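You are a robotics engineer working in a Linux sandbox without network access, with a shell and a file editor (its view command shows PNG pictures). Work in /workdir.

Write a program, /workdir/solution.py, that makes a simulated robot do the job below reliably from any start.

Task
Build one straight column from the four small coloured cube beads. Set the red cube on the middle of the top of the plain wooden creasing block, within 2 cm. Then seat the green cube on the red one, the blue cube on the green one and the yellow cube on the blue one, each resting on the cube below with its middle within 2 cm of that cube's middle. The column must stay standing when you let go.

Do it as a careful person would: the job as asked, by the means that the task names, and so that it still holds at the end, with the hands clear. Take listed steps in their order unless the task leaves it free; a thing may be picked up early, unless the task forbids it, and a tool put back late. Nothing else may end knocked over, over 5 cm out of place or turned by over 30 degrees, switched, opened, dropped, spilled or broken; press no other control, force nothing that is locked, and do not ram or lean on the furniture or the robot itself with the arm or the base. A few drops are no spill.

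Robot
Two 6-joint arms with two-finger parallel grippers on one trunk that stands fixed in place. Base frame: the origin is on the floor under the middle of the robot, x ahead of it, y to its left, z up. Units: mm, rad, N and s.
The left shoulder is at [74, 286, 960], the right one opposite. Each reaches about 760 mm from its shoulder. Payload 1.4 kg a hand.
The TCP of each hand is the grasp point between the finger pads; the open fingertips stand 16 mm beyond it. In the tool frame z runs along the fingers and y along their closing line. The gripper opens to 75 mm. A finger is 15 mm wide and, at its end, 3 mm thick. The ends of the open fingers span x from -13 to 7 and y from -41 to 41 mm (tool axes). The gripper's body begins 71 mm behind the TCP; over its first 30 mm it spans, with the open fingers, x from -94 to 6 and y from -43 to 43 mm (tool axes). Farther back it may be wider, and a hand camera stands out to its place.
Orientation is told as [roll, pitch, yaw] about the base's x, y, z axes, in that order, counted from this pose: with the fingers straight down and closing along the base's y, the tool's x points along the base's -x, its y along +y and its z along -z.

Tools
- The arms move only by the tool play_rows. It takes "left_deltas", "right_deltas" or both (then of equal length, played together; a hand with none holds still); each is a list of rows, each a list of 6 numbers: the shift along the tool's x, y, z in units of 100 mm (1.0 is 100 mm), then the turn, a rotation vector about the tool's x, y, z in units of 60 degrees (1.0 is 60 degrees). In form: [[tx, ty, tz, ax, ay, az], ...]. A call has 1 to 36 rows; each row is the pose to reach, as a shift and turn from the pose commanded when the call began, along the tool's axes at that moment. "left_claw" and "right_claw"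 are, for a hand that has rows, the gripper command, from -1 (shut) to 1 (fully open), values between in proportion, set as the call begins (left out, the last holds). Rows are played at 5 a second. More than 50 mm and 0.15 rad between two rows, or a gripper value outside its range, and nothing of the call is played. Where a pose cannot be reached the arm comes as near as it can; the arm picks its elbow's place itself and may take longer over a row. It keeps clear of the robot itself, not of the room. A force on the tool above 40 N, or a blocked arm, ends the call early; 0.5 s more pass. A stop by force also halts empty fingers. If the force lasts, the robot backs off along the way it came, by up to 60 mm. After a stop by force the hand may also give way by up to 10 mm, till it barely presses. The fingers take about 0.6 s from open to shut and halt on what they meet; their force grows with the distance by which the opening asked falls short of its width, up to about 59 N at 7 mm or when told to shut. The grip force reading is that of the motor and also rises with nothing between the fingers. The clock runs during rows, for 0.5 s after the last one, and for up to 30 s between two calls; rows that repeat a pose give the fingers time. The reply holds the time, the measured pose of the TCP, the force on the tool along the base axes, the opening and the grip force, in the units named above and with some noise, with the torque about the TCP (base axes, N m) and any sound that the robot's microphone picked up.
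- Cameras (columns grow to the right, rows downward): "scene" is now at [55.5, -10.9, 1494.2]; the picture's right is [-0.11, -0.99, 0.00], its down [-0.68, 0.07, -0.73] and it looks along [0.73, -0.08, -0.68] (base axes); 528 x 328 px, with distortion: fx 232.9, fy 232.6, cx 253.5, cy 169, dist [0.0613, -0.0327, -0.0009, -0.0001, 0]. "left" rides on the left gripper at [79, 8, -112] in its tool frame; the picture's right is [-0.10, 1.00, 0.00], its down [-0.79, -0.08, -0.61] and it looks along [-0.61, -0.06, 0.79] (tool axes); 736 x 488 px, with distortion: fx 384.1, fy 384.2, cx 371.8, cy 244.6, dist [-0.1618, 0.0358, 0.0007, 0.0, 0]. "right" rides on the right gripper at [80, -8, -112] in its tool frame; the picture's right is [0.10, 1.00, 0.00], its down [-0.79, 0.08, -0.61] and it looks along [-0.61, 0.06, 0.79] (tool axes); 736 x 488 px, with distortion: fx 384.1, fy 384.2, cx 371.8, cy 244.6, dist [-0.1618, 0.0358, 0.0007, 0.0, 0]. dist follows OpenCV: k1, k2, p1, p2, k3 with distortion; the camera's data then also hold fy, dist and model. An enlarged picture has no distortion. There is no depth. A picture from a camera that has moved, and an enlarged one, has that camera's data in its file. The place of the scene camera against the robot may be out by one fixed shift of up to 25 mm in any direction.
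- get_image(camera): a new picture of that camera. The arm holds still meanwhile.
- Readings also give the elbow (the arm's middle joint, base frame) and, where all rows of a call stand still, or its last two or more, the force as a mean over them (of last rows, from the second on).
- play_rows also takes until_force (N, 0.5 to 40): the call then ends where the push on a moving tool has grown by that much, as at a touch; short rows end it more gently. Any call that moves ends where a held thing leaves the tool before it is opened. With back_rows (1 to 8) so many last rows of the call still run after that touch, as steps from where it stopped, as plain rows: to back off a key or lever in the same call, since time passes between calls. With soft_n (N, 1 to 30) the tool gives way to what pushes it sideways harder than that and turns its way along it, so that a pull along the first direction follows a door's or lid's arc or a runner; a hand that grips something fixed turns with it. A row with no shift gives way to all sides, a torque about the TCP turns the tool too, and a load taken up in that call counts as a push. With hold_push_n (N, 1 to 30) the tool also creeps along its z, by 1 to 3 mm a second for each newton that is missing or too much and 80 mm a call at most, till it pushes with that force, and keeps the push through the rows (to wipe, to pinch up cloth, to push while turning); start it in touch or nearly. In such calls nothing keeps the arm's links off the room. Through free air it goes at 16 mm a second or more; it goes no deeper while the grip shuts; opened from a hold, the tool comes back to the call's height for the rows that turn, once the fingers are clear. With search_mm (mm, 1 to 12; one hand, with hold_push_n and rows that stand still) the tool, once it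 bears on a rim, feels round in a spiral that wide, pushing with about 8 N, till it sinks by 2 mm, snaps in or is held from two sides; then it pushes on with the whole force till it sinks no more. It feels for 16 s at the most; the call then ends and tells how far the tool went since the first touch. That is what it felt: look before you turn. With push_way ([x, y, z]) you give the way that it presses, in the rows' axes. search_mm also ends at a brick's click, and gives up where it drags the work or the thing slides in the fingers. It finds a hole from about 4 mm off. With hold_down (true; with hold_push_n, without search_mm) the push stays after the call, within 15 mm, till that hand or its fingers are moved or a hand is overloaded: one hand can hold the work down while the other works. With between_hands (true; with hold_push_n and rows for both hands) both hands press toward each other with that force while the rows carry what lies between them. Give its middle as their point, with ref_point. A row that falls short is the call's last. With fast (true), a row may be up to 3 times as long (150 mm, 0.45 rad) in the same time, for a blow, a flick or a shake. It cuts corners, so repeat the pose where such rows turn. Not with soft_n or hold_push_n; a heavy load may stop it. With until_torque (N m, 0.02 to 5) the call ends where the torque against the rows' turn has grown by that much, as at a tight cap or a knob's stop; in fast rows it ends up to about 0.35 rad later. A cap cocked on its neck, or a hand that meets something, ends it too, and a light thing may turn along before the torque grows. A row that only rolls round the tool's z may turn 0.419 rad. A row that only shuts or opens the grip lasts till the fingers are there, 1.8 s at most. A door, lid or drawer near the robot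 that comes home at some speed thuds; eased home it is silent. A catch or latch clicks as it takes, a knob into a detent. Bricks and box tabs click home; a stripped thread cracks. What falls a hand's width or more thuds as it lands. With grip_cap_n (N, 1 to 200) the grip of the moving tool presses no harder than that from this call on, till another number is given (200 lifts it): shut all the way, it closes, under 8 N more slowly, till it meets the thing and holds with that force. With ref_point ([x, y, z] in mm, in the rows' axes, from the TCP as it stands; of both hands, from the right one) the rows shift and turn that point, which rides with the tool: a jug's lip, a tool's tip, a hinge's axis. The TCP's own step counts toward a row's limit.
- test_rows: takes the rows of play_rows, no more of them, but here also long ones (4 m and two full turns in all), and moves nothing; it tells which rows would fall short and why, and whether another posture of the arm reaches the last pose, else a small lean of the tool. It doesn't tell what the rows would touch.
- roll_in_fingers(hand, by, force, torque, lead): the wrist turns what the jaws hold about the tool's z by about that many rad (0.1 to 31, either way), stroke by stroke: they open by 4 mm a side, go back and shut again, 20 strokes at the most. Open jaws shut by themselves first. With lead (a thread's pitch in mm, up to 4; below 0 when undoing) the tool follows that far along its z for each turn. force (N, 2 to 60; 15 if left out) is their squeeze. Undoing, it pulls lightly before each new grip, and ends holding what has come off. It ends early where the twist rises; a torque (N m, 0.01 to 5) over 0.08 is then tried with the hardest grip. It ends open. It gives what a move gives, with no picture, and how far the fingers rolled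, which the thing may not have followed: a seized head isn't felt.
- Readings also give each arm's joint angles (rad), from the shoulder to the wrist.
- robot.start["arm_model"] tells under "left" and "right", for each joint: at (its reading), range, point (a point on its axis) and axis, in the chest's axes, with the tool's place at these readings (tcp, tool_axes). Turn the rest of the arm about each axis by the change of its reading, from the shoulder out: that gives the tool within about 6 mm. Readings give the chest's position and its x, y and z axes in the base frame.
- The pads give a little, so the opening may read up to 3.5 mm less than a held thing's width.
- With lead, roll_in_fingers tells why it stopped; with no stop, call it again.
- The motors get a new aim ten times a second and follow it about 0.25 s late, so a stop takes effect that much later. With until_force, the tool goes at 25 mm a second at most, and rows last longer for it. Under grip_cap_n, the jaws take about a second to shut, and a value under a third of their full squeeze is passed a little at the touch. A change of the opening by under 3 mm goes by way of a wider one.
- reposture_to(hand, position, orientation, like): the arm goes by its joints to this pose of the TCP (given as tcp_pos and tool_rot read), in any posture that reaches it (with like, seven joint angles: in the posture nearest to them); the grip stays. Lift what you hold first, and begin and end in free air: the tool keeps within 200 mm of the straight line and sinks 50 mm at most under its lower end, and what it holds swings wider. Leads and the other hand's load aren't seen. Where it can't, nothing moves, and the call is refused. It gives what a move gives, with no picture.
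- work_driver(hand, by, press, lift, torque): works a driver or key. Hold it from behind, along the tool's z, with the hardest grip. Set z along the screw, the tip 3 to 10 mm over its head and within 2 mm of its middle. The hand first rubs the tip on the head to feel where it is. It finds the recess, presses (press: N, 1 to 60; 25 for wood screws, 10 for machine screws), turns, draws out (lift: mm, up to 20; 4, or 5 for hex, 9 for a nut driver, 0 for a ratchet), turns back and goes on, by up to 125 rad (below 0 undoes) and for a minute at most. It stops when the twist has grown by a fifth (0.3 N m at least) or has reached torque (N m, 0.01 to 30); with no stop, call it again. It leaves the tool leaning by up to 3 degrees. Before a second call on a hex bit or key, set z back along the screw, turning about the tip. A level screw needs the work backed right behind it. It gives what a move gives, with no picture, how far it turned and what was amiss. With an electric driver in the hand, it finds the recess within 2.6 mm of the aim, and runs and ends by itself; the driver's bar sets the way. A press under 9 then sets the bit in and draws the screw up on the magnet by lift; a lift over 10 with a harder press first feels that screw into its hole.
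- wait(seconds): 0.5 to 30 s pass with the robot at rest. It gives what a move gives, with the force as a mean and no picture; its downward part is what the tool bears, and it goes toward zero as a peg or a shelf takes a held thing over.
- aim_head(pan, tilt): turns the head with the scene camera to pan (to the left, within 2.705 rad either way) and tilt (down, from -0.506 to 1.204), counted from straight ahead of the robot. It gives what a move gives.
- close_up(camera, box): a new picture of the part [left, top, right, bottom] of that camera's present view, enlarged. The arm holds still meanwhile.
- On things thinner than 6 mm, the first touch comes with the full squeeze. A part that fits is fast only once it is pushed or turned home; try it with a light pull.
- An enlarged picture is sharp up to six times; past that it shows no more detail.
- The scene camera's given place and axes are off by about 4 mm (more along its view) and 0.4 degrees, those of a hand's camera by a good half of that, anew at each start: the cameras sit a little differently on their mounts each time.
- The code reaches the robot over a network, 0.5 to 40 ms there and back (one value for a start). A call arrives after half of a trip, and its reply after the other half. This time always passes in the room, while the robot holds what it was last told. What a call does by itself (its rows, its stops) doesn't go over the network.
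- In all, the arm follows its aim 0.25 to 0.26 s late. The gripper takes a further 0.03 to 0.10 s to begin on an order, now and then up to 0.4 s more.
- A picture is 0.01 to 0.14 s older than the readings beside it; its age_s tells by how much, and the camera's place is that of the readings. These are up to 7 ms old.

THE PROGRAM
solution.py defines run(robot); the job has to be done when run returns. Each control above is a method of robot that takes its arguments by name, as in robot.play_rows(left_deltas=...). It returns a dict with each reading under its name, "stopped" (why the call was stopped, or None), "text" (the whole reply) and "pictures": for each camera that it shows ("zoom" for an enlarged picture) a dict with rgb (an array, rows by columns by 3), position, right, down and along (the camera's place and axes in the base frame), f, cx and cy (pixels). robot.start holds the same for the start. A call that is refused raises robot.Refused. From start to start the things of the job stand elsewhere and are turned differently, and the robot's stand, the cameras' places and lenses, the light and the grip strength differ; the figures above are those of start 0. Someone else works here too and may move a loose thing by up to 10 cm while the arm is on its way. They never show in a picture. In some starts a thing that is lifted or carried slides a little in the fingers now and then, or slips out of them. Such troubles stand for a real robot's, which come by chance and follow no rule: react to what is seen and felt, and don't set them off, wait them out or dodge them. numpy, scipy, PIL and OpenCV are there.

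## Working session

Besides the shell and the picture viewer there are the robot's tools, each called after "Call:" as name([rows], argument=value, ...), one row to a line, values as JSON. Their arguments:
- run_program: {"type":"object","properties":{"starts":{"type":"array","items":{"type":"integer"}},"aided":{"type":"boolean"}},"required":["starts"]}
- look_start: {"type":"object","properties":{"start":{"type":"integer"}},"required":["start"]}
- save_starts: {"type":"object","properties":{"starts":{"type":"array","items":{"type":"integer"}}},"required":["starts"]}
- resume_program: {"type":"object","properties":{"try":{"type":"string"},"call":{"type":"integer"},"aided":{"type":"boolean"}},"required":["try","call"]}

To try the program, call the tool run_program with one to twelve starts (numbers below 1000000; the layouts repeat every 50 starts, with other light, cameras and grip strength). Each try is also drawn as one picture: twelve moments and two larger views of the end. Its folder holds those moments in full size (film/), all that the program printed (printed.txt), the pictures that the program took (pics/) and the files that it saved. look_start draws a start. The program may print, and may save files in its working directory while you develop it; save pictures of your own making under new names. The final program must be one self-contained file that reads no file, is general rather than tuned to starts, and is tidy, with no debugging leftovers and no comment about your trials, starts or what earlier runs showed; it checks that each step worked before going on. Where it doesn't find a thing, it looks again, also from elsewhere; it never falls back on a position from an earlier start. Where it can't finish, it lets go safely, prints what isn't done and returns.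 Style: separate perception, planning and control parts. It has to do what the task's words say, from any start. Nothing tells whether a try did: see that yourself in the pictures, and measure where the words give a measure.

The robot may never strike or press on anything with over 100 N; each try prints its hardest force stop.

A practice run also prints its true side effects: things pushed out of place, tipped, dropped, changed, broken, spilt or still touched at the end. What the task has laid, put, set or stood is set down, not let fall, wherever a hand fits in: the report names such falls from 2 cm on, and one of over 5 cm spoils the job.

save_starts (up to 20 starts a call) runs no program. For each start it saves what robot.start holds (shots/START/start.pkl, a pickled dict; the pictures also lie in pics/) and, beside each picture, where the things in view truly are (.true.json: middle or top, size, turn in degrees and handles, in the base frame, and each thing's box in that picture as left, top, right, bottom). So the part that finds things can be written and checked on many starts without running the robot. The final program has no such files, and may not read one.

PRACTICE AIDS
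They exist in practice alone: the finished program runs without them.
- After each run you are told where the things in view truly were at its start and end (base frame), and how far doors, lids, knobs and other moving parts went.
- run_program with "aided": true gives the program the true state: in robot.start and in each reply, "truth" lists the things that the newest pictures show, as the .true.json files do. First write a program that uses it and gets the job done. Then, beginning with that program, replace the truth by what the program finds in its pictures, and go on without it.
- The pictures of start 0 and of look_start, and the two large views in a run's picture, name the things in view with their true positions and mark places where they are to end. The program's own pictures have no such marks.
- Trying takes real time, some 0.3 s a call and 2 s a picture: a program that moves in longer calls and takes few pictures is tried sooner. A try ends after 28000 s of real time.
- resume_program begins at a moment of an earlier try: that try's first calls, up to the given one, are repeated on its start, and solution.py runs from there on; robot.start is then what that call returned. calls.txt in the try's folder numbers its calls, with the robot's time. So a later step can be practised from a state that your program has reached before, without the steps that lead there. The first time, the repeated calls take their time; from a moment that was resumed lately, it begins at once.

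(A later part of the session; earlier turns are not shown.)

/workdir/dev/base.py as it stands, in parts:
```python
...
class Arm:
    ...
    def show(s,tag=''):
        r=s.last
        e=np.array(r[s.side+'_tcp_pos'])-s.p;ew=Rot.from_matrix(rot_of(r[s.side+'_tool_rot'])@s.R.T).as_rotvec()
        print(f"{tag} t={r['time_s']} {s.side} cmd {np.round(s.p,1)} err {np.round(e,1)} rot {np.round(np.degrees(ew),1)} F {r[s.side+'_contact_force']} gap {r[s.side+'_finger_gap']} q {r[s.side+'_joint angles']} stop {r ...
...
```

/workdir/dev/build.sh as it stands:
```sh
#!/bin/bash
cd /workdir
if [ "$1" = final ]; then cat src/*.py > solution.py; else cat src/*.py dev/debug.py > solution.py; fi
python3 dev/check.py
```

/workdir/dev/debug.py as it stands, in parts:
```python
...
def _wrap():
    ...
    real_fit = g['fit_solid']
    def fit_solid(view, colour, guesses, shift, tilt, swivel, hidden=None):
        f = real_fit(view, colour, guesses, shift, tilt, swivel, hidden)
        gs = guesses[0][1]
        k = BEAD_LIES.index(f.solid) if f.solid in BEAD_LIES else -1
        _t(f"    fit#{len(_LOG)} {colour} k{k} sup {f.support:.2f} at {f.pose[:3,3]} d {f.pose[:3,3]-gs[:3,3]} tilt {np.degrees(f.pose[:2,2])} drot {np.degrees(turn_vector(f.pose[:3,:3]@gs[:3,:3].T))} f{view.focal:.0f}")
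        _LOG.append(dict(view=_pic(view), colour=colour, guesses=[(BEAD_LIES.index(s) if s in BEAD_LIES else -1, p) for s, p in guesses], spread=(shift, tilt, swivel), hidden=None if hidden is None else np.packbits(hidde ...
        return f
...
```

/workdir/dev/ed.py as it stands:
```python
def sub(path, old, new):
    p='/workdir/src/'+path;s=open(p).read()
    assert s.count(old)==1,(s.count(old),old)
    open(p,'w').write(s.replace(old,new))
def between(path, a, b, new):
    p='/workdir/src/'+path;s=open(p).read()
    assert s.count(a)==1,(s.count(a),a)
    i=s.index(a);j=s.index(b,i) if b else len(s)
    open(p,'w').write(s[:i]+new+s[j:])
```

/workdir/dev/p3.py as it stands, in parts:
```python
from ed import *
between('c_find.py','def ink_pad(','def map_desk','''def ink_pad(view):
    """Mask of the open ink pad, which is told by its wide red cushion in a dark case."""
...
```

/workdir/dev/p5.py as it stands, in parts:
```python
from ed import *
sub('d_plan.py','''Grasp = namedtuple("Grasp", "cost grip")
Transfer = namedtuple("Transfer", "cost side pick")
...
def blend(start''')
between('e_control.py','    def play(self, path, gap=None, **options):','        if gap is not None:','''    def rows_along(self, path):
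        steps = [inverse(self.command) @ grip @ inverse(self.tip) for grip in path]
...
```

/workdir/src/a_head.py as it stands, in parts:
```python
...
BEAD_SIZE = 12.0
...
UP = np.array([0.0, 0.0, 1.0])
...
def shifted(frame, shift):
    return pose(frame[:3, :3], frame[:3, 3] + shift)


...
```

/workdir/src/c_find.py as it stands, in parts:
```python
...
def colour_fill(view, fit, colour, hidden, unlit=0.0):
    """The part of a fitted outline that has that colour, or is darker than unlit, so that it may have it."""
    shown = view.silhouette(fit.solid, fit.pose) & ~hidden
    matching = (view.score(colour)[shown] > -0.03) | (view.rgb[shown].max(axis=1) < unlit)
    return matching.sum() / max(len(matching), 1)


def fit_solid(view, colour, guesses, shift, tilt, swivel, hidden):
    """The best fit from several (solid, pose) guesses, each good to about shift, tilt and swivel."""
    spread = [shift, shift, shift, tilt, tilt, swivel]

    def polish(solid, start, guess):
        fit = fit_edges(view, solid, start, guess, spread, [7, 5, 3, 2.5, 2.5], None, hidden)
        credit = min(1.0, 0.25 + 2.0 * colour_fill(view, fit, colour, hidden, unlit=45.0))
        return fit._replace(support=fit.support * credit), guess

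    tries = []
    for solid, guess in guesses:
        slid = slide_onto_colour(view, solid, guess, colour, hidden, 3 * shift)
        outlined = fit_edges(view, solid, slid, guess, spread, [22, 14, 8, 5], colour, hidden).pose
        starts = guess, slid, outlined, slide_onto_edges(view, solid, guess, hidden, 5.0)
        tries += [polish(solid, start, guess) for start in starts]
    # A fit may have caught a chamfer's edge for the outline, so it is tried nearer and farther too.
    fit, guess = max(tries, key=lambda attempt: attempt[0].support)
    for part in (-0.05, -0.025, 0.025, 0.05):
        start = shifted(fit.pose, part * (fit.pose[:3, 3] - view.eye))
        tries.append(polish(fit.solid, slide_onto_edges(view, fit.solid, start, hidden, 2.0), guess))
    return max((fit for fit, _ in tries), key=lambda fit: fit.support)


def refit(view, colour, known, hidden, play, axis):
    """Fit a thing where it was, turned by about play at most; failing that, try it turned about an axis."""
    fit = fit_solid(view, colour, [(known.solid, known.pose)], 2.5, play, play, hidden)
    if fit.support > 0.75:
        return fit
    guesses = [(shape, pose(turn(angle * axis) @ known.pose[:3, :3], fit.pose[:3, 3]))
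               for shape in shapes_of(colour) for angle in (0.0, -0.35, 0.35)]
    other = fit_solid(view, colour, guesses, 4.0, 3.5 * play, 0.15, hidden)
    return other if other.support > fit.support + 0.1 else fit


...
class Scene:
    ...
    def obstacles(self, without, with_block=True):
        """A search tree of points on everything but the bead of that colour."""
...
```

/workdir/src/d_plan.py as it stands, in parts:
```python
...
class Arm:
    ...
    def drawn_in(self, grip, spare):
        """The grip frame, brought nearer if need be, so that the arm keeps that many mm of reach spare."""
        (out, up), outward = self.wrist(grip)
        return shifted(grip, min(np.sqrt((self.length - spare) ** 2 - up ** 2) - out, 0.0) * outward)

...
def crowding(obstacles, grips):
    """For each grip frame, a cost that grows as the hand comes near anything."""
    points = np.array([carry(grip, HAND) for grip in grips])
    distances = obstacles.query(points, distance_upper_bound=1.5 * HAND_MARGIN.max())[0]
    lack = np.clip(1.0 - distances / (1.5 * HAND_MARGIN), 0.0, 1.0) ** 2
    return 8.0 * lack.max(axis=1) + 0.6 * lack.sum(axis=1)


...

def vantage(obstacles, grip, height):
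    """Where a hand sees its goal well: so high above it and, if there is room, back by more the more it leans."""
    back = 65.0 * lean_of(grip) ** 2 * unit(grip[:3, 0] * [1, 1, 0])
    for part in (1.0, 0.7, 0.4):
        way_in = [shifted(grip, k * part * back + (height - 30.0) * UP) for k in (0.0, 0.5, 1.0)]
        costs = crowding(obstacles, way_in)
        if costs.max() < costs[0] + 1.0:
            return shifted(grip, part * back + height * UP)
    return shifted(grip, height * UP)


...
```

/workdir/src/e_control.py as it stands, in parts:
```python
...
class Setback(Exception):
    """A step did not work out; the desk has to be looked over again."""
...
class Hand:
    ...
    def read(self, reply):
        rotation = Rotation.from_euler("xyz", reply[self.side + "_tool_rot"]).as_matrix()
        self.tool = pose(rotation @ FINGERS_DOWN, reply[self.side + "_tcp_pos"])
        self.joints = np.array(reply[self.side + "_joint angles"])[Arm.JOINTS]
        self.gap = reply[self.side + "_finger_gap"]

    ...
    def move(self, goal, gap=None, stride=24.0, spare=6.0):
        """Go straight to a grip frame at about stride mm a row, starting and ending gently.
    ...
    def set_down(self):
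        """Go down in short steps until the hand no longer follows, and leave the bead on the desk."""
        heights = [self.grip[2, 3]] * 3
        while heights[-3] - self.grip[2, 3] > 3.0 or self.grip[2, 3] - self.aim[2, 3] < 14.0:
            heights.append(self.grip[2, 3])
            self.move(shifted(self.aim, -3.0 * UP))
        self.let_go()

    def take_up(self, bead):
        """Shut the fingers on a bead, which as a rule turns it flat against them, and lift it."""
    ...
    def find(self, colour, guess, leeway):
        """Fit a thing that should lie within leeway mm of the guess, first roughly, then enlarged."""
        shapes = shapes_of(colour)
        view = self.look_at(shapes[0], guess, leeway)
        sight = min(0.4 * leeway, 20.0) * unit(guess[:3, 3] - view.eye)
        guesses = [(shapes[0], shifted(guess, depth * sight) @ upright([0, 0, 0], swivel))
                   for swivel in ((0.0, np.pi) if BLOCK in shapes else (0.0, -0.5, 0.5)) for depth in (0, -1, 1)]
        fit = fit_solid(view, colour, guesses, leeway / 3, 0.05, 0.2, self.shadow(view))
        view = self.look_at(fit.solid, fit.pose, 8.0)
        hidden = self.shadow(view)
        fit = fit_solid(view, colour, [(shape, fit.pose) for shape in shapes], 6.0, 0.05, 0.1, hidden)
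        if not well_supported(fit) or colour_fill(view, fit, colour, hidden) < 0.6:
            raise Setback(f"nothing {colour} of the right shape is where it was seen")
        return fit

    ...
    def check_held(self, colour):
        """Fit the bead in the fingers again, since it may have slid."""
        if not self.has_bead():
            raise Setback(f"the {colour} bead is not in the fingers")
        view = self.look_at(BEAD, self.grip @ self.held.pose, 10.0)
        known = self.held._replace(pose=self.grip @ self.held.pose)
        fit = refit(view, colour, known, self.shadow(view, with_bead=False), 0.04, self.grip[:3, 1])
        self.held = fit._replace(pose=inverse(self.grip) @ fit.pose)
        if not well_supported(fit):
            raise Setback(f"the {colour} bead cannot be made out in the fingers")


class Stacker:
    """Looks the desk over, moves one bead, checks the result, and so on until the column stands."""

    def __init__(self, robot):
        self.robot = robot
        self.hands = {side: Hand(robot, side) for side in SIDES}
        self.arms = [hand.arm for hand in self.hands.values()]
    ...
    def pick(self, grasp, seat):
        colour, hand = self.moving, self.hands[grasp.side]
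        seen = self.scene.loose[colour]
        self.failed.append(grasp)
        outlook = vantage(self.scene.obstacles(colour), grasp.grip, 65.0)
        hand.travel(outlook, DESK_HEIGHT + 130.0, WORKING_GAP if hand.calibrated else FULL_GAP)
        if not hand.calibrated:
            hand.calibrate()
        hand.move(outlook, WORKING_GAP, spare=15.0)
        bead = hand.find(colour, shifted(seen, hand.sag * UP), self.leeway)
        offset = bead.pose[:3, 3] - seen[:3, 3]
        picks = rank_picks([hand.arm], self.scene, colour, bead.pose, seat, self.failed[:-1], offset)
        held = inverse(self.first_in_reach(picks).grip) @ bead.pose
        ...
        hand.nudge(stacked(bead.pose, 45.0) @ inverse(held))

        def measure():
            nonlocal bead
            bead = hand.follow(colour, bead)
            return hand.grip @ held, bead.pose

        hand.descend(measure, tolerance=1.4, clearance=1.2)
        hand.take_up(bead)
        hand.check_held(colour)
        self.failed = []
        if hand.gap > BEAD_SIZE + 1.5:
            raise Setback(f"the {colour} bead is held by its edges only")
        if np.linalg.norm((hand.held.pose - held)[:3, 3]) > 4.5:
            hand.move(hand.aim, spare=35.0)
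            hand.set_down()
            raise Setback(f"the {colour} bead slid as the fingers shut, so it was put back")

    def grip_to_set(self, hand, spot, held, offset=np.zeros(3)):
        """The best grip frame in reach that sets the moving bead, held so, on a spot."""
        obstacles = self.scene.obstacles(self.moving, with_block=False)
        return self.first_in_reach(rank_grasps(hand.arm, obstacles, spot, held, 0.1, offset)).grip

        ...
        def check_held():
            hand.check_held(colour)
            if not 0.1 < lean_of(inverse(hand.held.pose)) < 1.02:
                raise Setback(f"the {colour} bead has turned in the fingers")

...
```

View /workdir/dev/v.png

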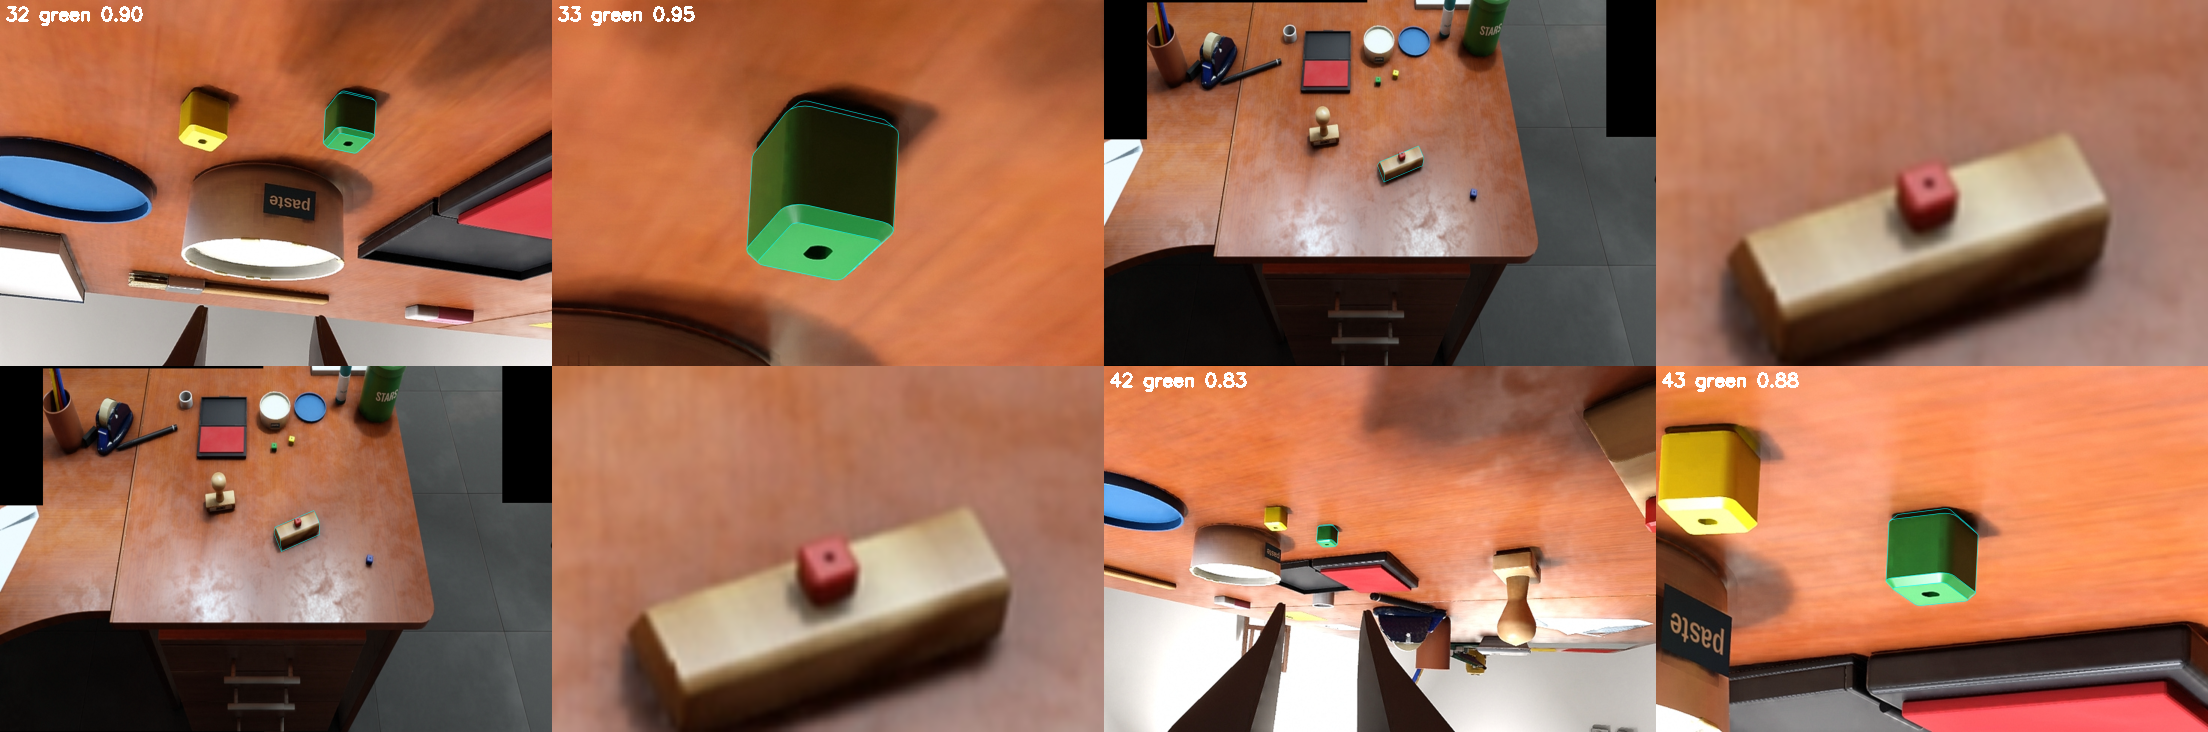

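```bash
cd /workdir/dev && python3 - <<'EOF'
from ed import *
sub('c_find.py','''def fit_solid(view, colour, guesses, shift, tilt, swivel, hidden):''','''def fit_solid(view, colour, guesses, shift, tilt, swivel, hidden, unlit=0.0):''')
sub('c_find.py','hidden, unlit=45.0))','hidden, unlit))')
sub('c_find.py','''    """Fit a thing where it was, turned by about play at most; failing that, try it turned about an axis."""
    fit = fit_solid(view, colour, [(known.solid, known.pose)], 2.5, play, play, hidden)''','''    """Fit a thing where it was, turned by about play at most; failing that, try it turned about an axis.

    The hand may shade it so deeply that its colour does not show.
    """
    fit = fit_solid(view, colour, [(known.solid, known.pose)], 2.5, play, play, hidden, unlit=45.0)''')
sub('c_find.py','3.5 * play, 0.15, hidden)','3.5 * play, 0.15, hidden, unlit=45.0)')
sub('e_control.py','or colour_fill(view, fit, colour, hidden) < 0.6:','or fit.support * colour_fill(view, fit, colour, hidden) < 0.36:')
sub('d_plan.py','''def vantage(''','''def nearer_place(arm, obstacles, grip, offset):
    """Where to put a bead back: nearer to a stretched arm, as far as there is room, so that it can turn more."""
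    place, limit = grip, crowding(obstacles, [shifted(grip, -offset)])[0] + 1.5
    for spare in (20.0, 35.0, 50.0, 65.0):
        mapped = shifted(arm.drawn_in(grip, spare), -offset)
        if crowding(obstacles, [mapped])[0] > limit or obstacles.query(mapped[:3, 3])[0] < 14.0:
            break
        place = shifted(mapped, offset)
    return place


def vantage(''')
between('e_control.py','''        hand.take_up(bead)
''','''    def grip_to_set''','''        place = nearer_place(hand.arm, obstacles, hand.grip, offset)
        hand.take_up(bead)
        if not hand.holds_well(colour, held):
            hand.move(shifted(place, UP * (hand.aim - place)[2, 3]))
            hand.set_down()
            raise Setback(f"the {colour} bead was held badly, so it was put back")
        self.failed = []

''')
sub('e_control.py','''        outlook = vantage(self.scene.obstacles(colour), grasp.grip, 65.0)''','''        outlook = vantage(obstacles, grasp.grip, 65.0)''')
sub('e_control.py','''        seen = self.scene.loose[colour]
''','''        seen, obstacles = self.scene.loose[colour], self.scene.obstacles(colour)
''')
sub('e_control.py','''            raise Setback(f"the {colour} bead cannot be made out in the fingers")
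''','''            raise Setback(f"the {colour} bead cannot be made out in the fingers")

    def holds_well(self, colour, meant):
        """Whether the bead is held by two faces, not by its edges, and about at the pose that was meant."""
        if self.gap > BEAD_SIZE + 1.5:
            return False
        self.check_held(colour)
        return np.linalg.norm((self.held.pose - meant)[:3, 3]) < 4.5
''')
s=open('debug.py').read()
s=s.replace("""def fit_solid(view, colour, guesses, shift, tilt, swivel, hidden=None):
        f = real_fit(view, colour, guesses, shift, tilt, swivel, hidden)""","""def fit_solid(view, colour, guesses, shift, tilt, swivel, hidden=None, **kw):
        f = real_fit(view, colour, guesses, shift, tilt, swivel, hidden, **kw)""")
open('debug.py','w').write(s)
EOF
./build.sh; grep -n -B3 -A26 "^set_down" ../runs/030_start122/trace.txt | cut -c1-125 | head -40; grep -n -B12 -A3 "STOPPED" ../runs/030_start122/trace.txt | cut -c1-125
```

```text
unused: ['time']
373-  right n10 at [701.9 -67.1 848.3] moved [-7.2 -2.7 78.5] lag [ -1.2  -3.2 -17.3] ang 0.029 lean 54 gap 16.3 F [ 2.  0. -
374-  right n16 at [443.9  24.5 860.7] moved [-258.    91.6   12.4] lag [ 3.6 -0.6 -4.9] ang 0.011 lean 49 gap 16.3 F [ 3.  3
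375-  right n6 at [444.4  26.6 782.2] moved [  0.4   2.1 -78.5] lag [4.  1.6 6.5] ang 0.008 lean 49 gap 16.3 F [-0.  0.  2.] 
376:set_down
377-  right n3 at [444.5  26.1 778.8] moved [ 0.1 -0.5 -3.4] lag [4.1 1.1 6.1] ang 0.006 lean 49 gap 16.3 F [ 0. -0.  2.] hw 
378-  right n3 at [443.4  25.3 773.8] moved [-1.  -0.8 -5. ] lag [3.1 0.2 4.1] ang 0.003 lean 49 gap 16.3 F [ 0. -0.  2.] hw 
379-  right n3 at [443.5  26.4 772.2] moved [ 0.   1.1 -1.6] lag [3.1 1.4 5.5] ang 0.004 lean 49 gap 16.3 F [-0.  1.  3.] hw 
380-  right n3 at [443.7  25.7 768.1] moved [ 0.2 -0.7 -4.1] lag [3.3 0.6 4.4] ang 0.004 lean 49 gap 16.3 F [-1. -1.  3.] hw 
381-  right n3 at [443.5  26.  765.6] moved [-0.2  0.3 -2.5] lag [3.1 0.9 4.9] ang 0.004 lean 49 gap 16.3 F [-1. -1.  2.] hw 
382-  right n3 at [443.7  25.9 762.1] moved [ 0.2 -0.1 -3.5] lag [3.3 0.8 4.4] ang 0.004 lean 49 gap 16.3 F [-0. -1.  2.] hw 
383-  right n3 at [443.7  26.1 758.6] moved [ 0.   0.2 -3.5] lag [3.3 1.  3.9] ang 0.004 lean 49 gap 16.3 F [-0. -0.  2.] hw 
384-  right n3 at [443.5  25.9 756.4] moved [-0.2 -0.2 -2.2] lag [3.1 0.8 4.7] ang 0.004 lean 49 gap 16.3 F [1. 1. 2.] hw [ 6
385-  right n3 at [444.2  27.2 755.5] moved [ 0.8  1.3 -0.9] lag [3.8 2.1 6.9] ang 0.010 lean 50 gap 16.3 F [0. 1. 3.] hw [ 6
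386-  right n3 at [445.6  28.2 755.4] moved [ 1.4  1.  -0.1] lag [5.2 3.2 9.7] ang 0.019 lean 50 gap 16.3 F [-1. -1.  4.] hw 
387-  right n3 at [447.   28.8 755.1] moved [ 1.4  0.6 -0.2] lag [ 6.6  3.8 12.5] ang 0.026 lean 50 gap 16.3 F [-2. -2.  5.] 
388-  right n3 at [447.9  29.1 755.2] moved [0.9 0.3 0. ] lag [ 7.5  4.1 15.5] ang 0.032 lean 51 gap 16.3 F [-2. -1.  5.] hw 
389-  right n2 at [448.9  28.9 756.3] moved [ 1.  -0.2  1.1] lag [ 1.  -0.2  1.1] ang 0.004 lean 51 gap 16.3 F [-1. -1. -0.] 
390-  right n4 at [449.7  29.  756.4] moved [0.8 0.1 0.1] lag [ 1.8 -0.1  1.2] ang 0.004 lean 51 gap 30.6 F [-0. -0.  1.] hw 
391-  right n4 at [446.8  25.4 782.2] moved [-3.  -3.7 25.8] lag [-1.1 -3.8 -9.2] ang 0.017 lean 50 gap 30.6 F [-0. -0. -2.] 
392-  right n8 at [448.7  26.9 909.2] moved [  1.9   1.6 127. ] lag [  0.7  -2.2 -10.8] ang 0.022 lean 50 gap 30.6 F [ 0. -1.
393-  right n21 at [ 340.2 -399.4  984.3] moved [-108.4 -426.3   75.1] lag [ 0.2  0.6 -0.7] ang 0.012 lean 25 gap 30.6 F [-2.
394-call 374 t 487.1
395-SURVEY#132 block [526.1 -81.8] 112 column 3 [array([528.9, -81.2])] loose {'yellow': [456.0, 11.0, 746.0]}
396-plan yellow fetch left cost 0.5 radial 491 lean 20 swing -5 skew -0 ()
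397-  right n21 at [452.7   0.4 872.5] moved [ 112.4  399.8 -111.8] lag [ 3.2 -2.5  2.5] ang 0.011 lean 21 gap 30.6 F [-5. -4
398-  right n5 at [454.4   3.5 815.8] moved [  1.7   3.  -56.7] lag [4.9 0.6 7.8] ang 0.010 lean 21 gap 30.6 F [0. 0. 2.] hw 
399-    fit#133 yellow k0 sup 0.93 at [453.4  31.5 749.2] d [-2.8 20.7 -4.5] tilt [-2.  -0.4] drot [ 0.3 -2.   3.8] f475
400-    fit#134 yellow k0 sup 0.94 at [452.9  30.8 750.4] d [-0.5 -0.7  1.2] tilt [-2.5  0.6] drot [-1.  -0.5  0.8] f2161
401-plan yellow direct right cost 0.6 radial 514 lean 21 swing 14 skew -0 (array([-3.3, 20. ,  4.4]),)
402-  right n8 at [454.4  30.7 794.5] moved [  0.8  27.8 -21. ] lag [ 2.7 -3.2  2.8] ang 0.012 lean 22 gap 30.6 F [-3. -3.  1
143-    fit#49 green k0 sup 0.93 at [696.  -21.8 754.6] d [ 0.1 -0.1 -0.1] tilt [-2.2  0.7] drot [-0.1  0.  -0. ] f2279
144-  > error [-0.1  0.9 -2.2] rot [ 1.8  0.9 -0.9]
145-take
146-  right n2 at [696.1 -20.5 750.4] moved [0.4 1.  1. ] lag [0.4 1.  1. ] ang 0.006 lean 52 gap 30.4 F [ 8.  5. -1.] hw [ 4
147-  right n7 at [696.  -20.7 751. ] moved [-0.1 -0.3  0.6] lag [0.3 0.7 1.6] ang 0.007 lean 52 gap 16.2 F [6. 2. 1.] hw [ 4
148-  right n8 at [693.7 -22.  772.2] moved [-2.3 -1.2 21.2] lag [-2.  -0.5 -8.8] ang 0.004 lean 52 gap 16.2 F [ 8.  4. -2.] 
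149-taken 16.2
150-    fit#50 green k0 sup 0.91 at [693.7 -21.6 776.2] d [1.5 1.4 0.6] tilt [-1.6  1. ] drot [-0.  0.  0.] f2095
151-Setback: the green bead is held by its edges only.
152-  right n4 at [693.7 -22.  772.2] moved [0.8 0.5 0.7] lag [-2.  -0.5 -8.8] ang 0.004 lean 52 gap 16.2 F [ 7.  3. -3.] hw 
153-call 155 t 219.9
154-  right n12 at [668.4 -31.9 850.1] moved [-25.2  -9.9  78. ] lag [ -2.3  -0.9 -12. ] ang 0.017 lean 51 gap 16.2 F [-1.  0
155:STOPPED call 163 stopped in row 11 (right hand): the held thing left the tool; the commanded pose is now the measured one
156-SOUND call 163 ['heard: thud']
157-  right n17 at [525.6  -5.7 856.3] moved [-142.9   26.2    6.2] lag [ 85.2 -15.7  -5.8] ang 0.232 lean 49 gap 0.2 F [3. 1
158-Setback: the right arm was stopped: stopped in row 11 (right hand): the held thing left the tool; the commanded pose is n
```

Call:
run_program(starts=[172,52,53,56,58,60,61,62])

```text
start 172: the program ran to its end; ended at 358 s after 304 calls; force stops 0; side effects: none; picture: runs/031_start172/film.png
truly, at the start (base frame, mm): bead middle [484.0, 154.0, 746.0], turned -156.0 degrees; creasing block middle [516.0, -68.0, 752.0], turned 111.0 degrees; bead middle [691.0, -27.0, 746.0], turned 179.0 degrees; bead middle [461.0, -208.0, 746.0], turned 168.0 degrees; bead middle [707.0, -67.0, 746.0], turned 167.0 degrees; folded note middle [471.0, 580.0, 744.0]; pencil pot middle [711.0, 431.0, 788.0], turned -90.0 degrees; pencil middle [729.0, 439.0, 827.0], turned -89.0 degrees; colored pencil middle [729.0, 431.0, 826.0], turned -90.0 degrees; colored pencil middle [729.0, 423.0, 827.0], turned -91.0 degrees; rubber stamp middle [570.0, 88.0, 777.0], turned -82.0 degrees; eraser middle [713.0, 387.0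, 749.0], turned -34.0 degrees; pen cap middle [696.0, 309.0, 745.0], turned -158.0 degrees; tape roll middle [729.0, 340.0, 783.0], turned -20.0 degrees; tape spool middle [733.0, 339.0, 784.0], turned -20.0 degrees
truly, at the end (base frame, mm): bead middle [509.0, -70.0, 770.0], turned -152.0 degrees; creasing block middle [513.0, -69.0, 752.0], turned 110.0 degrees; bead middle [510.0, -70.0, 782.0], turned -151.0 degrees; bead middle [510.0, -71.0, 794.0], turned -151.0 degrees; bead middle [509.0, -71.0, 806.0], turned -150.0 degrees; folded note middle [471.0, 580.0, 744.0]; colored pencil middle [729.0, 423.0, 827.0], turned -91.0 degrees; colored pencil middle [729.0, 431.0, 826.0], turned -90.0 degrees; pencil middle [729.0, 439.0, 827.0], turned -89.0 degrees; pencil pot middle [711.0, 431.0, 788.0], turned -90.0 degrees
truly, parts that move: ink pad lid turns from 0 (shut) to 178 (open) degrees: 178 at the start, 178 to 178 on the way, 178 at the end; top desk pedestal drawer slides from 0 (shut) to 325 (open) mm: 0 at the start, 0 to 0 on the way, 0 at the end
The column of four beads stands on the block.

start 52: the program ran to its end; ended at 273 s after 250 calls; force stops 0; side effects: none; picture: runs/031_start52/film.png
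truly, at the start (base frame, mm): bead middle [313.0, -75.0, 746.0], turned -93.0 degrees; creasing block middle [327.0, -250.0, 752.0], turned 47.0 degrees; bead middle [592.0, -271.0, 746.0], turned 139.0 degrees; bead middle [485.0, -351.0, 746.0], turned -169.0 degrees; bead middle [617.0, -349.0, 746.0], turned 49.0 degrees; rubber stamp middle [470.0, -89.0, 777.0], turned -82.0 degrees; ink pad middle [604.0, 40.0, 746.0], turned -90.0 degrees; top desk pedestal drawer middle [428.0, -50.0, 522.0], slid to 0.0 (shut 0.0, open 325.0); paste tub middle [670.0, -80.0, 755.0], turned -90.0 degrees; black pen middle [618.0, 204.0, 745.0], turned -158.0 degrees; ink pad lid middle [679.0, 40.0, 743.0], turned to 178.0 degrees (shut 0.0, open 178.0)
truly, at the end (base frame, mm): bead middle [327.0, -247.0, 770.0], turned -140.0 degrees; creasing block middle [327.0, -250.0, 752.0], turned 47.0 degrees; bead middle [326.0, -247.0, 782.0], turned -148.0 degrees; bead middle [327.0, -247.0, 794.0], turned -156.0 degrees; bead middle [327.0, -247.0, 806.0], turned 25.0 degrees; folded note middle [371.0, 530.0, 744.0]; pencil middle [629.0, 390.0, 827.0], turned -89.0 degrees; colored pencil middle [629.0, 373.0, 827.0], turned -91.0 degrees; colored pencil middle [629.0, 381.0, 826.0], turned -90.0 degrees; pencil pot middle [611.0, 381.0, 788.0], turned -90.0 degrees; eraser middle [613.0, 337.0, 749.0], turned -34.0 degrees; tape spool middle [633.0, 289.0, 784.0], turned -20.0 degrees; tape roll middle [629.0, 290.0, 783.0], turned -20.0 degrees; sticker tin lid middle [695.0, -322.0, 868.0], turned -80.0 degrees; pen cap middle [596.0, 259.0, 745.0], turned -158.0 degrees; tape dispenser middle [632.0, 289.0, 768.0], turned -20.0 degrees
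truly, parts that move: top desk pedestal drawer slides from 0 (shut) to 325 (open) mm: 0 at the start, 0 to 0 on the way, 0 at the end; ink pad lid turns from 0 (shut) to 178 (open) degrees: 178 at the start, 178 to 178 on the way, 178 at the end
The column of four beads stands on the block.

start 53: the program ran to its end; ended at 313 s after 291 calls; force stops 0; side effects: none; picture: runs/031_start53/film.png
truly, at the start (base frame, mm): bead middle [396.0, -61.0, 746.0], turned -74.0 degrees; creasing block middle [476.0, -132.0, 752.0], turned -152.0 degrees; bead middle [539.0, -60.0, 746.0], turned 161.0 degrees; bead middle [337.0, -149.0, 746.0], turned -145.0 degrees; bead middle [410.0, -222.0, 746.0], turned 106.0 degrees; rubber stamp middle [470.0, -13.0, 777.0], turned -82.0 degrees; ink pad middle [604.0, 90.0, 746.0], turned -90.0 degrees; sticker tin lid middle [695.0, -272.0, 868.0], turned -80.0 degrees; paste tub middle [670.0, -30.0, 755.0], turned -90.0 degrees; sticker tin middle [695.0, -272.0, 800.0], turned -80.0 degrees; black pen middle [618.0, 254.0, 745.0], turned -158.0 degrees; glue stick cap middle [715.0, -190.0, 822.0], turned -80.0 degrees
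truly, at the end (base frame, mm): bead middle [478.0, -136.0, 770.0], turned -62.0 degrees; creasing block middle [476.0, -132.0, 752.0], turned -152.0 degrees; bead middle [477.0, -135.0, 782.0], turned 118.0 degrees; bead middle [478.0, -135.0, 794.0], turned -152.0 degrees; bead middle [477.0, -136.0, 806.0], turned 118.0 degrees; folded note middle [371.0, 580.0, 744.0]; colored pencil middle [629.0, 423.0, 827.0], turned -91.0 degrees; colored pencil middle [629.0, 431.0, 826.0], turned -90.0 degrees; pencil middle [629.0, 439.0, 827.0], turned -89.0 degrees; pencil pot middle [611.0, 431.0, 788.0], turned -90.0 degrees; tape spool middle [633.0, 339.0, 784.0], turned -20.0 degrees; tape roll middle [629.0, 340.0, 783.0], turned -20.0 degrees; eraser middle [613.0, 387.0, 749.0], turned -34.0 degrees; pen cap middle [596.0, 309.0, 745.0], turned -158.0 degrees; tape dispenser middle [632.0, 338.0, 768.0], turned -20.0 degrees; sticker tin lid middle [695.0, -272.0, 868.0], turned -80.0 degrees
truly, parts that move: top desk pedestal drawer slides from 0 (shut) to 325 (open) mm: 0 at the start, 0 to 0 on the way, 0 at the end; ink pad lid turns from 0 (shut) to 178 (open) degrees: 178 at the start, 178 to 178 on the way, 178 at the end
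The column of four beads stands on the block.

start 56: the program ran to its end; ended at 353 s after 327 calls; force stops 0; side effects: none; picture: runs/031_start56/film.png
truly, at the start (base frame, mm): bead middle [466.0, -63.0, 746.0], turned -54.0 degrees; creasing block middle [514.0, -50.0, 752.0], turned -97.0 degrees; bead middle [631.0, -211.0, 746.0], turned 143.0 degrees; bead middle [468.0, -221.0, 746.0], turned -146.0 degrees; bead middle [581.0, -182.0, 746.0], turned 29.0 degrees; rubber stamp middle [570.0, 0.0, 777.0], turned -82.0 degrees
truly, at the end (base frame, mm): bead middle [519.0, -49.0, 770.0], turned -30.0 degrees; creasing block middle [514.0, -50.0, 752.0], turned -97.0 degrees; bead middle [520.0, -49.0, 782.0], turned 143.0 degrees; bead middle [518.0, -49.0, 794.0], turned -136.0 degrees; bead middle [519.0, -49.0, 806.0], turned 45.0 degrees; folded note middle [471.0, 630.0, 744.0]; colored pencil middle [729.0, 473.0, 827.0], turned -91.0 degrees; colored pencil middle [729.0, 481.0, 826.0], turned -90.0 degrees; pencil middle [729.0, 490.0, 827.0], turned -89.0 degrees; pencil pot middle [711.0, 481.0, 788.0], turned -90.0 degrees; pen cap middle [696.0, 359.0, 745.0], turned -158.0 degrees
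truly, parts that move: top desk pedestal drawer slides from 0 (shut) to 325 (open) mm: 0 at the start, 0 to 0 on the way, 0 at the end; ink pad lid turns from 0 (shut) to 178 (open) degrees: 178 at the start, 178 to 178 on the way, 178 at the end
The column of four beads stands on the block.

start 58: the program ran to its end; ended at 325 s after 287 calls; force stops 0; side effects: none; picture: runs/031_start58/film.png
truly, at the start (base frame, mm): bead middle [473.0, 242.0, 746.0], turned -82.0 degrees; creasing block middle [482.0, 16.0, 752.0], turned 171.0 degrees; bead middle [597.0, 175.0, 746.0], turned 128.0 degrees; bead middle [427.0, -71.0, 746.0], turned -64.0 degrees; bead middle [515.0, 107.0, 746.0], turned -12.0 degrees; rubber stamp middle [520.0, 299.0, 777.0], turned -82.0 degrees; ink pad middle [654.0, 90.0, 746.0], turned -90.0 degrees; paste tub middle [720.0, -30.0, 755.0], turned -90.0 degrees; top desk pedestal drawer middle [478.0, 0.0, 522.0], slid to 0.0 (shut 0.0, open 325.0)
truly, at the end (base frame, mm): bead middle [484.0, 10.0, 770.0], turned -107.0 degrees; creasing block middle [482.0, 16.0, 752.0], turned 171.0 degrees; bead middle [484.0, 10.0, 782.0], turned 66.0 degrees; bead middle [486.0, 9.0, 794.0], turned -24.0 degrees; bead middle [485.0, 9.0, 806.0], turned -23.0 degrees; rubber stamp middle [520.0, 299.0, 777.0], turned -82.0 degrees; folded note middle [421.0, 580.0, 744.0]; colored pencil middle [679.0, 423.0, 827.0], turned -91.0 degrees; colored pencil middle [679.0, 431.0, 826.0], turned -90.0 degrees; pencil middle [679.0, 440.0, 827.0], turned -89.0 degrees; pencil pot middle [661.0, 431.0, 788.0], turned -90.0 degrees; eraser middle [663.0, 387.0, 749.0], turned -34.0 degrees; tape spool middle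 [683.0, 339.0, 784.0], turned -20.0 degrees; tape roll middle [679.0, 340.0, 783.0], turned -20.0 degrees; pen cap middle [646.0, 309.0, 745.0], turned -158.0 degrees; tape dispenser middle [682.0, 339.0, 768.0], turned -20.0 degrees
truly, parts that move: top desk pedestal drawer slides from 0 (shut) to 325 (open) mm: 0 at the start, 0 to 0 on the way, 0 at the end; ink pad lid turns from 0 (shut) to 178 (open) degrees: 178 at the start, 178 to 178 on the way, 178 at the end
The column of four beads stands on the block.

start 60: the program ran to its end; ended at 374 s after 350 calls; force stops 0; side effects: none; picture: runs/031_start60/film.png
truly, at the start (base frame, mm): bead middle [520.0, 240.0, 746.0], turned 81.0 degrees; creasing block middle [518.0, 147.0, 752.0], turned -97.0 degrees; bead middle [512.0, -93.0, 746.0], turned 61.0 degrees; bead middle [491.0, 3.0, 746.0], turned -9.0 degrees; folded note middle [471.0, 580.0, 744.0]; rubber stamp middle [570.0, 253.0, 777.0], turned -82.0 degrees; ink pad middle [704.0, 90.0, 746.0], turned -90.0 degrees; top desk pedestal drawer middle [528.0, 0.0, 522.0], slid to 0.0 (shut 0.0, open 325.0)
truly, at the end (base frame, mm): bead middle [522.0, 148.0, 770.0], turned 86.0 degrees; creasing block middle [518.0, 147.0, 752.0], turned -97.0 degrees; bead middle [523.0, 147.0, 782.0], turned -93.0 degrees; bead middle [522.0, 149.0, 794.0], turned 88.0 degrees; bead middle [525.0, 148.0, 806.0], turned -3.0 degrees; folded note middle [471.0, 580.0, 744.0]; rubber stamp middle [570.0, 253.0, 777.0], turned -82.0 degrees; colored pencil middle [729.0, 423.0, 827.0], turned -91.0 degrees; colored pencil middle [729.0, 431.0, 826.0], turned -90.0 degrees; pencil middle [729.0, 440.0, 827.0],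 turned -89.0 degrees; pencil pot middle [711.0, 431.0, 788.0], turned -90.0 degrees
truly, parts that move: top desk pedestal drawer slides from 0 (shut) to 325 (open) mm: 0 at the start, 0 to 0 on the way, 0 at the end; ink pad lid turns from 0 (shut) to 178 (open) degrees: 178 at the start, 178 to 178 on the way, 178 at the end; middle desk pedestal drawer slides from 0 (shut) to 325 (open) mm: 0 at the start, 0 to 0 on the way, 0 at the end
The column of four beads stands on the block.

start 61: the program ran to its end; ended at 270 s after 253 calls; force stops 0; side effects: none; picture: runs/031_start61/film.png
truly, at the start (base frame, mm): bead middle [331.0, 214.0, 746.0], turned -102.0 degrees; creasing block middle [365.0, 57.0, 752.0], turned 128.0 degrees; bead middle [492.0, 102.0, 746.0], turned 59.0 degrees; bead middle [426.0, -137.0, 746.0], turned -141.0 degrees; bead middle [528.0, -43.0, 746.0], turned 25.0 degrees; rubber stamp middle [470.0, 213.0, 777.0], turned -82.0 degrees; pen cap middle [596.0, 309.0, 745.0], turned -158.0 degrees; black pen middle [618.0, 254.0, 745.0], turned -158.0 degrees; ink pad middle [604.0, 90.0, 746.0], turned -90.0 degrees; tape spool middle [633.0, 339.0, 784.0], turned -20.0 degrees; tape roll middle [629.0, 340.0, 783.0], turned -20.0 degrees; tape dispenser middle [632.0, 339.0, 768.0], turned -20.0 degrees; colored pencil middle [629.0, 423.0, 827.0], turned -91.0 degrees; eraser middle [613.0, 387.0, 749.0], turned -34.0 degrees; colored pencil middle [629.0, 431.0, 826.0], turned -90.0 degrees; pencil pot middle [611.0, 431.0, 788.0], turned -90.0 degrees
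truly, at the end (base frame, mm): bead middle [362.0, 55.0, 770.0], turned -142.0 degrees; creasing block middle [365.0, 57.0, 752.0], turned 128.0 degrees; bead middle [362.0, 54.0, 782.0], turned 38.0 degrees; bead middle [363.0, 54.0, 794.0], turned -143.0 degrees; bead middle [363.0, 54.0, 806.0], turned 37.0 degrees; folded note middle [371.0, 580.0, 744.0]; rubber stamp middle [470.0, 213.0, 777.0], turned -82.0 degrees; colored pencil middle [629.0, 423.0, 827.0], turned -91.0 degrees; colored pencil middle [629.0, 431.0, 826.0], turned -90.0 degrees; pencil middle [629.0, 440.0, 827.0], turned -89.0 degrees; pencil pot middle [611.0, 431.0, 788.0], turned -90.0 degrees; tape spool middle [633.0, 339.0, 784.0], turned -20.0 degrees; tape roll middle [629.0, 340.0, 783.0], turned -20.0 degrees; eraser middle [613.0, 387.0, 749.0], turned -34.0 degrees; pen cap middle [596.0, 309.0, 745.0], turned -158.0 degrees; tape dispenser middle [632.0, 339.0, 768.0], turned -20.0 degrees
truly, parts that move: top desk pedestal drawer slides from 0 (shut) to 325 (open) mm: 0 at the start, 0 to 0 on the way, 0 at the end; ink pad lid turns from 0 (shut) to 178 (open) degrees: 178 at the start, 178 to 178 on the way, 178 at the end
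The column of four beads stands on the block.

start 62: the program ran to its end; ended at 310 s after 290 calls; force stops 0; side effects: none; picture: runs/031_start62/film.png
truly, at the start (base frame, mm): bead middle [418.0, -119.0, 746.0], turned 70.0 degrees; creasing block middle [519.0, -228.0, 752.0], turned 20.0 degrees; bead middle [630.0, -227.0, 746.0], turned 113.0 degrees; bead middle [478.0, -153.0, 746.0], turned 180.0 degrees; rubber stamp middle [570.0, -5.0, 777.0], turned -82.0 degrees
truly, at the end (base frame, mm): bead middle [517.0, -224.0, 770.0], turned 110.0 degrees; creasing block middle [519.0, -228.0, 752.0], turned 20.0 degrees; bead middle [518.0, -224.0, 782.0], turned 110.0 degrees; bead middle [519.0, -224.0, 794.0], turned -69.0 degrees; bead middle [518.0, -223.0, 806.0], turned -160.0 degrees; folded note middle [471.0, 630.0, 744.0]; colored pencil middle [729.0, 473.0, 827.0], turned -91.0 degrees; colored pencil middle [729.0, 481.0, 826.0], turned -90.0 degrees; pencil middle [729.0, 489.0, 827.0], turned -89.0 degrees; pencil pot middle [711.0, 481.0, 788.0], turned -90.0 degrees; pen cap middle [696.0, 359.0, 745.0], turned -158.0 degrees
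truly, parts that move: top desk pedestal drawer slides from 0 (shut) to 325 (open) mm: 0 at the start, 0 to 0 on the way, 0 at the end; ink pad lid turns from 0 (shut) to 178 (open) degrees: 178 at the start, 178 to 178 on the way, 178 at the end
The column of four beads stands on the block.
```

```bash
cd /workdir && python3 dev/sum.py 031 | cut -c1-260
```

```text
== 031_start172
   red l c1.4 r453 l39 sw-45 sk-0 off[-2, -12, -4] | pick 5 [ 0.2 -0.1 0.6] g11.3 | seat 9 [-0.6 1.4 0.4]->[-0.5 0.4 -0. ] 
   green r c10.5 r692 l55 sw-19 sk7 off[-4, 11, 6] | pick 6 [-1.5 0.4 -1.9] g11.3 | seat 16 [1. 0.1 0.2]->[-0.1 -0.1 0.4] 
   blue r c0.7 r414 l23 sw-25 sk-0 off[3, 4, -1] | pick 12 [0.4 0.3 1.4] g11.4 | seat 5 [-0.3 0.8 0.7]->[-0.7 -0.6 0.9] 
   yellow r c9.2 r692 l55 sw-20 sk15 off[-3, 12, 5] | pick 5 [0.6 1.1 0.6] g11.4 | seat 5 [0.2 0.8 0.8]->[-0.8 -0. 0. ] 
== 031_start52
   red r c1.0 r347 l22 sw44 sk0 off[-9, 30, 2] | pick 5 [0.2 0.2 1.2] g11.5 | seat 6 [1.3 0.5 2. ]->[ 1.4 -0.4 2.1] 
   green r c1.5 r537 l41 sw-45 sk-0 off[-10, 23, 2] | pick 6 [-1.2 0.1 -1.7] g11.4 | seat 5 [-0.4 0.7 0.3]->[-0.5 -0.7 0.1] 
   blue r c0.6 r430 l22 sw18 sk-0 off[-11, 18, -2] | pick 9 [0.8 0.2 3.1] g11.3 | seat 5 [ 0.6 -0.2 -0.1]->[0.7 0.3 0.2] 
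   yellow r c2.2 r560 l49 sw54 sk-0 off[-14, 14, -1] | pick 4 [ 0.4 0.7 -0.2] g11.5 | seat 4 [ 0.6 -0. 0.6]->[-0.6 -0.1 0.3] 
== 031_start53
   red r c1.0 r418 l36 sw-20 sk0 off[-20, 9, 1] | pick 12 [0.7 0.7 0.9] g11.4 | seat 7 [-1.3 -0.1 0.6]->[-1.1 -0.7 0.5] 
   green r c1.7 r539 l26 sw44 sk-0 off[-22, 8, 0] | pick 5 [ 0.1 -0.6 1. ] g11.2 | seat 10 [-0.2 1.2 0.1]->[-1. 0.8 0.4] 
   blue r c0.5 r319 l21 sw5 sk0 off[-19, 8, -1] | pick 5 [-0.7 -1.5 0. ] g11.8 | seat 10 [0.7 0.3 0.2]->[ 1. -0.2 0. ] 
   yellow r c0.5 r361 l21 sw3 sk0 off[-18, 7, -2] | pick 5 [-1.2 0.1 -0.6] g12.0 | seat 5 [-1.1 -0.6 0.1]->[-1.3 -1.2 0.1] 
== 031_start56
   red r c1.2 r477 l30 sw6 sk-0 off[12, -2, -1] | pick 8 [ 0.7 -0.6 -0.2] g11.3 | seat 10 [0.2 0.2 0.9]->[0. 0.6 0.9] 
   green r c1.8 r584 l48 sw45 sk0 off[8, 1, -6] | pick 6 [-0.6 0.3 -0.4] g11.2 | seat 8 [-0. 0.3 0. ]->[ 0.1 0.5 -0.2] 
   blue r c1.0 r419 l19 sw25 sk0 off[8, -1, -2] | pick 6 [-0.4 -0.2 1. ] g11.5 | seat 13 [-1.1 0.5 0.1]->[-1.5 -1.3 1.1] 
   yellow r c1.0 r538 l20 sw17 sk0 off[7, -2, -1] | pick 13 [-0.8 -0.3 -0.9] g11.6 | seat 9 [-0.9 0.4 0.3]->[-0.1 0.3 0.1] 
== 031_start58
   red l c1.6 r416 l48 sw19 sk0 off[7, 6, -3] | pick 5 [-2.3 0.5 -0.8] g11.5 | seat 9 [ 0.8 -0.5 1.7]->[ 1.4 -0.9 0.4] 
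   green l c1.9 r554 l30 sw46 sk-8 off[11, 5, 0] | pick 10 [ 0.1 -0.8 2.6] g11.5 | seat 6 [-0.3 -0.4 0.1]->[-0.5 -0.3 0.3] 
   blue l c0.6 r519 l20 sw-16 sk-0 off[1, 6, 3] | pick 5 [-1. 1.3 -0.5] g11.6 | seat 8 [ 0.2 -0.1 0.1]->[ 1.1 -0. -0. ] 
   yellow l c0.6 r492 l20 sw14 sk-0 off[5, 4, 0] | pick 6 [-1.1 1.4 -0. ] g11.7 | seat 8 [-0.3 0.1 0.2]->[-0.9 0. 0.6] 
== 031_start60
   red l c1.9 r464 l48 sw4 sk7 off[-3, -9, -8] | pick 8 [-0.2 0.4 1. ] g11.2 | seat 9 [1.2 1.5 0.8]->[-0.5 1.3 0.7] 
   green l c4.5 r567 l33 sw52 sk-15 off[-4, -4, -5] | pick 7 [-0.2 -0.6 -0. ] g11.5 | seat 11 [-0.6 -0.1 0.7]->[-0.8 0.1 1. ] 
   blue l c1.1 r597 l33 sw9 sk-0 off[-2, 0, -5] | pick 6 [ 0.9 1.1 -1.8] g11.8 | seat 19 [1.4 1.2 0.8]->[-0.8 1.7 0.5] 
   yellow l c0.7 r521 l18 sw24 sk-0 off[-2, -1, -3] | pick 8 [-2.1 1. -0.7] g11.3 | seat 11 [1.1 0. 0.9]->[ 1.5 -1.1 0.8] 
== 031_start61
   red l c0.5 r286 l20 sw4 sk-0 off[-1, -7, 0] | pick 6 [-0.2 -1.8 1. ] g11.6 | seat 6 [-0.1 0.9 0.4]->[-0.5 0.4 0.2] 
   green l c0.5 r479 l20 sw-8 sk-0 off[-1, -8, 0] | pick 5 [-0.3 0.7 1.3] g11.5 | seat 6 [0. 0.4 1. ]->[-0.3 0.3 1.4] 
   blue r c0.6 r410 l23 sw16 sk-0 off[1, 2, 4] | pick 5 [ 0.1 -0.1 0.7] g11.3 | seat 5 [-0.2 -0. 0.7]->[0.6 0.4 0.3] 
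   yellow r c0.5 r544 l24 sw-4 sk-0 off[-2, 6, 8] | pick 5 [-1. -0.4 0.1] g11.8 | seat 6 [ 0.2 -0.2 0.2]->[-0.6 -0.4 0.3] 
== 031_start62
   red r c1.0 r410 l23 sw-44 sk-0 off[4, 6, -2] | pick 8 [-0.4 1.4 0.9] g12.0 | seat 7 [0.6 0.5 1.1]->[-0.7 0.5 0.3] 
   green r c0.9 r584 l32 sw17 sk-0 off[3, 9, 1] | pick 6 [-0.5 0.4 0.1] g11.5 | seat 11 [-1.3 -0.2 1. ]->[ 0.3 -0.3 0.4] 
   blue r c0.9 r499 l21 sw41 sk-0 off[3, 10, -2] | pick 5 [-0.3 0.9 0.9] g11.2 | seat 6 [0.3 0.1 0.5]->[0. 0.4 0.4] 
   yellow r c0.6 r452 l23 sw-17 sk-0 off[4, 7, -1] | pick 10 [-0.8 -0.8 -0. ] g11.5 | seat 6 [-0. 0.9 0.1]->[-0.6 0.7 -0.1] 
```

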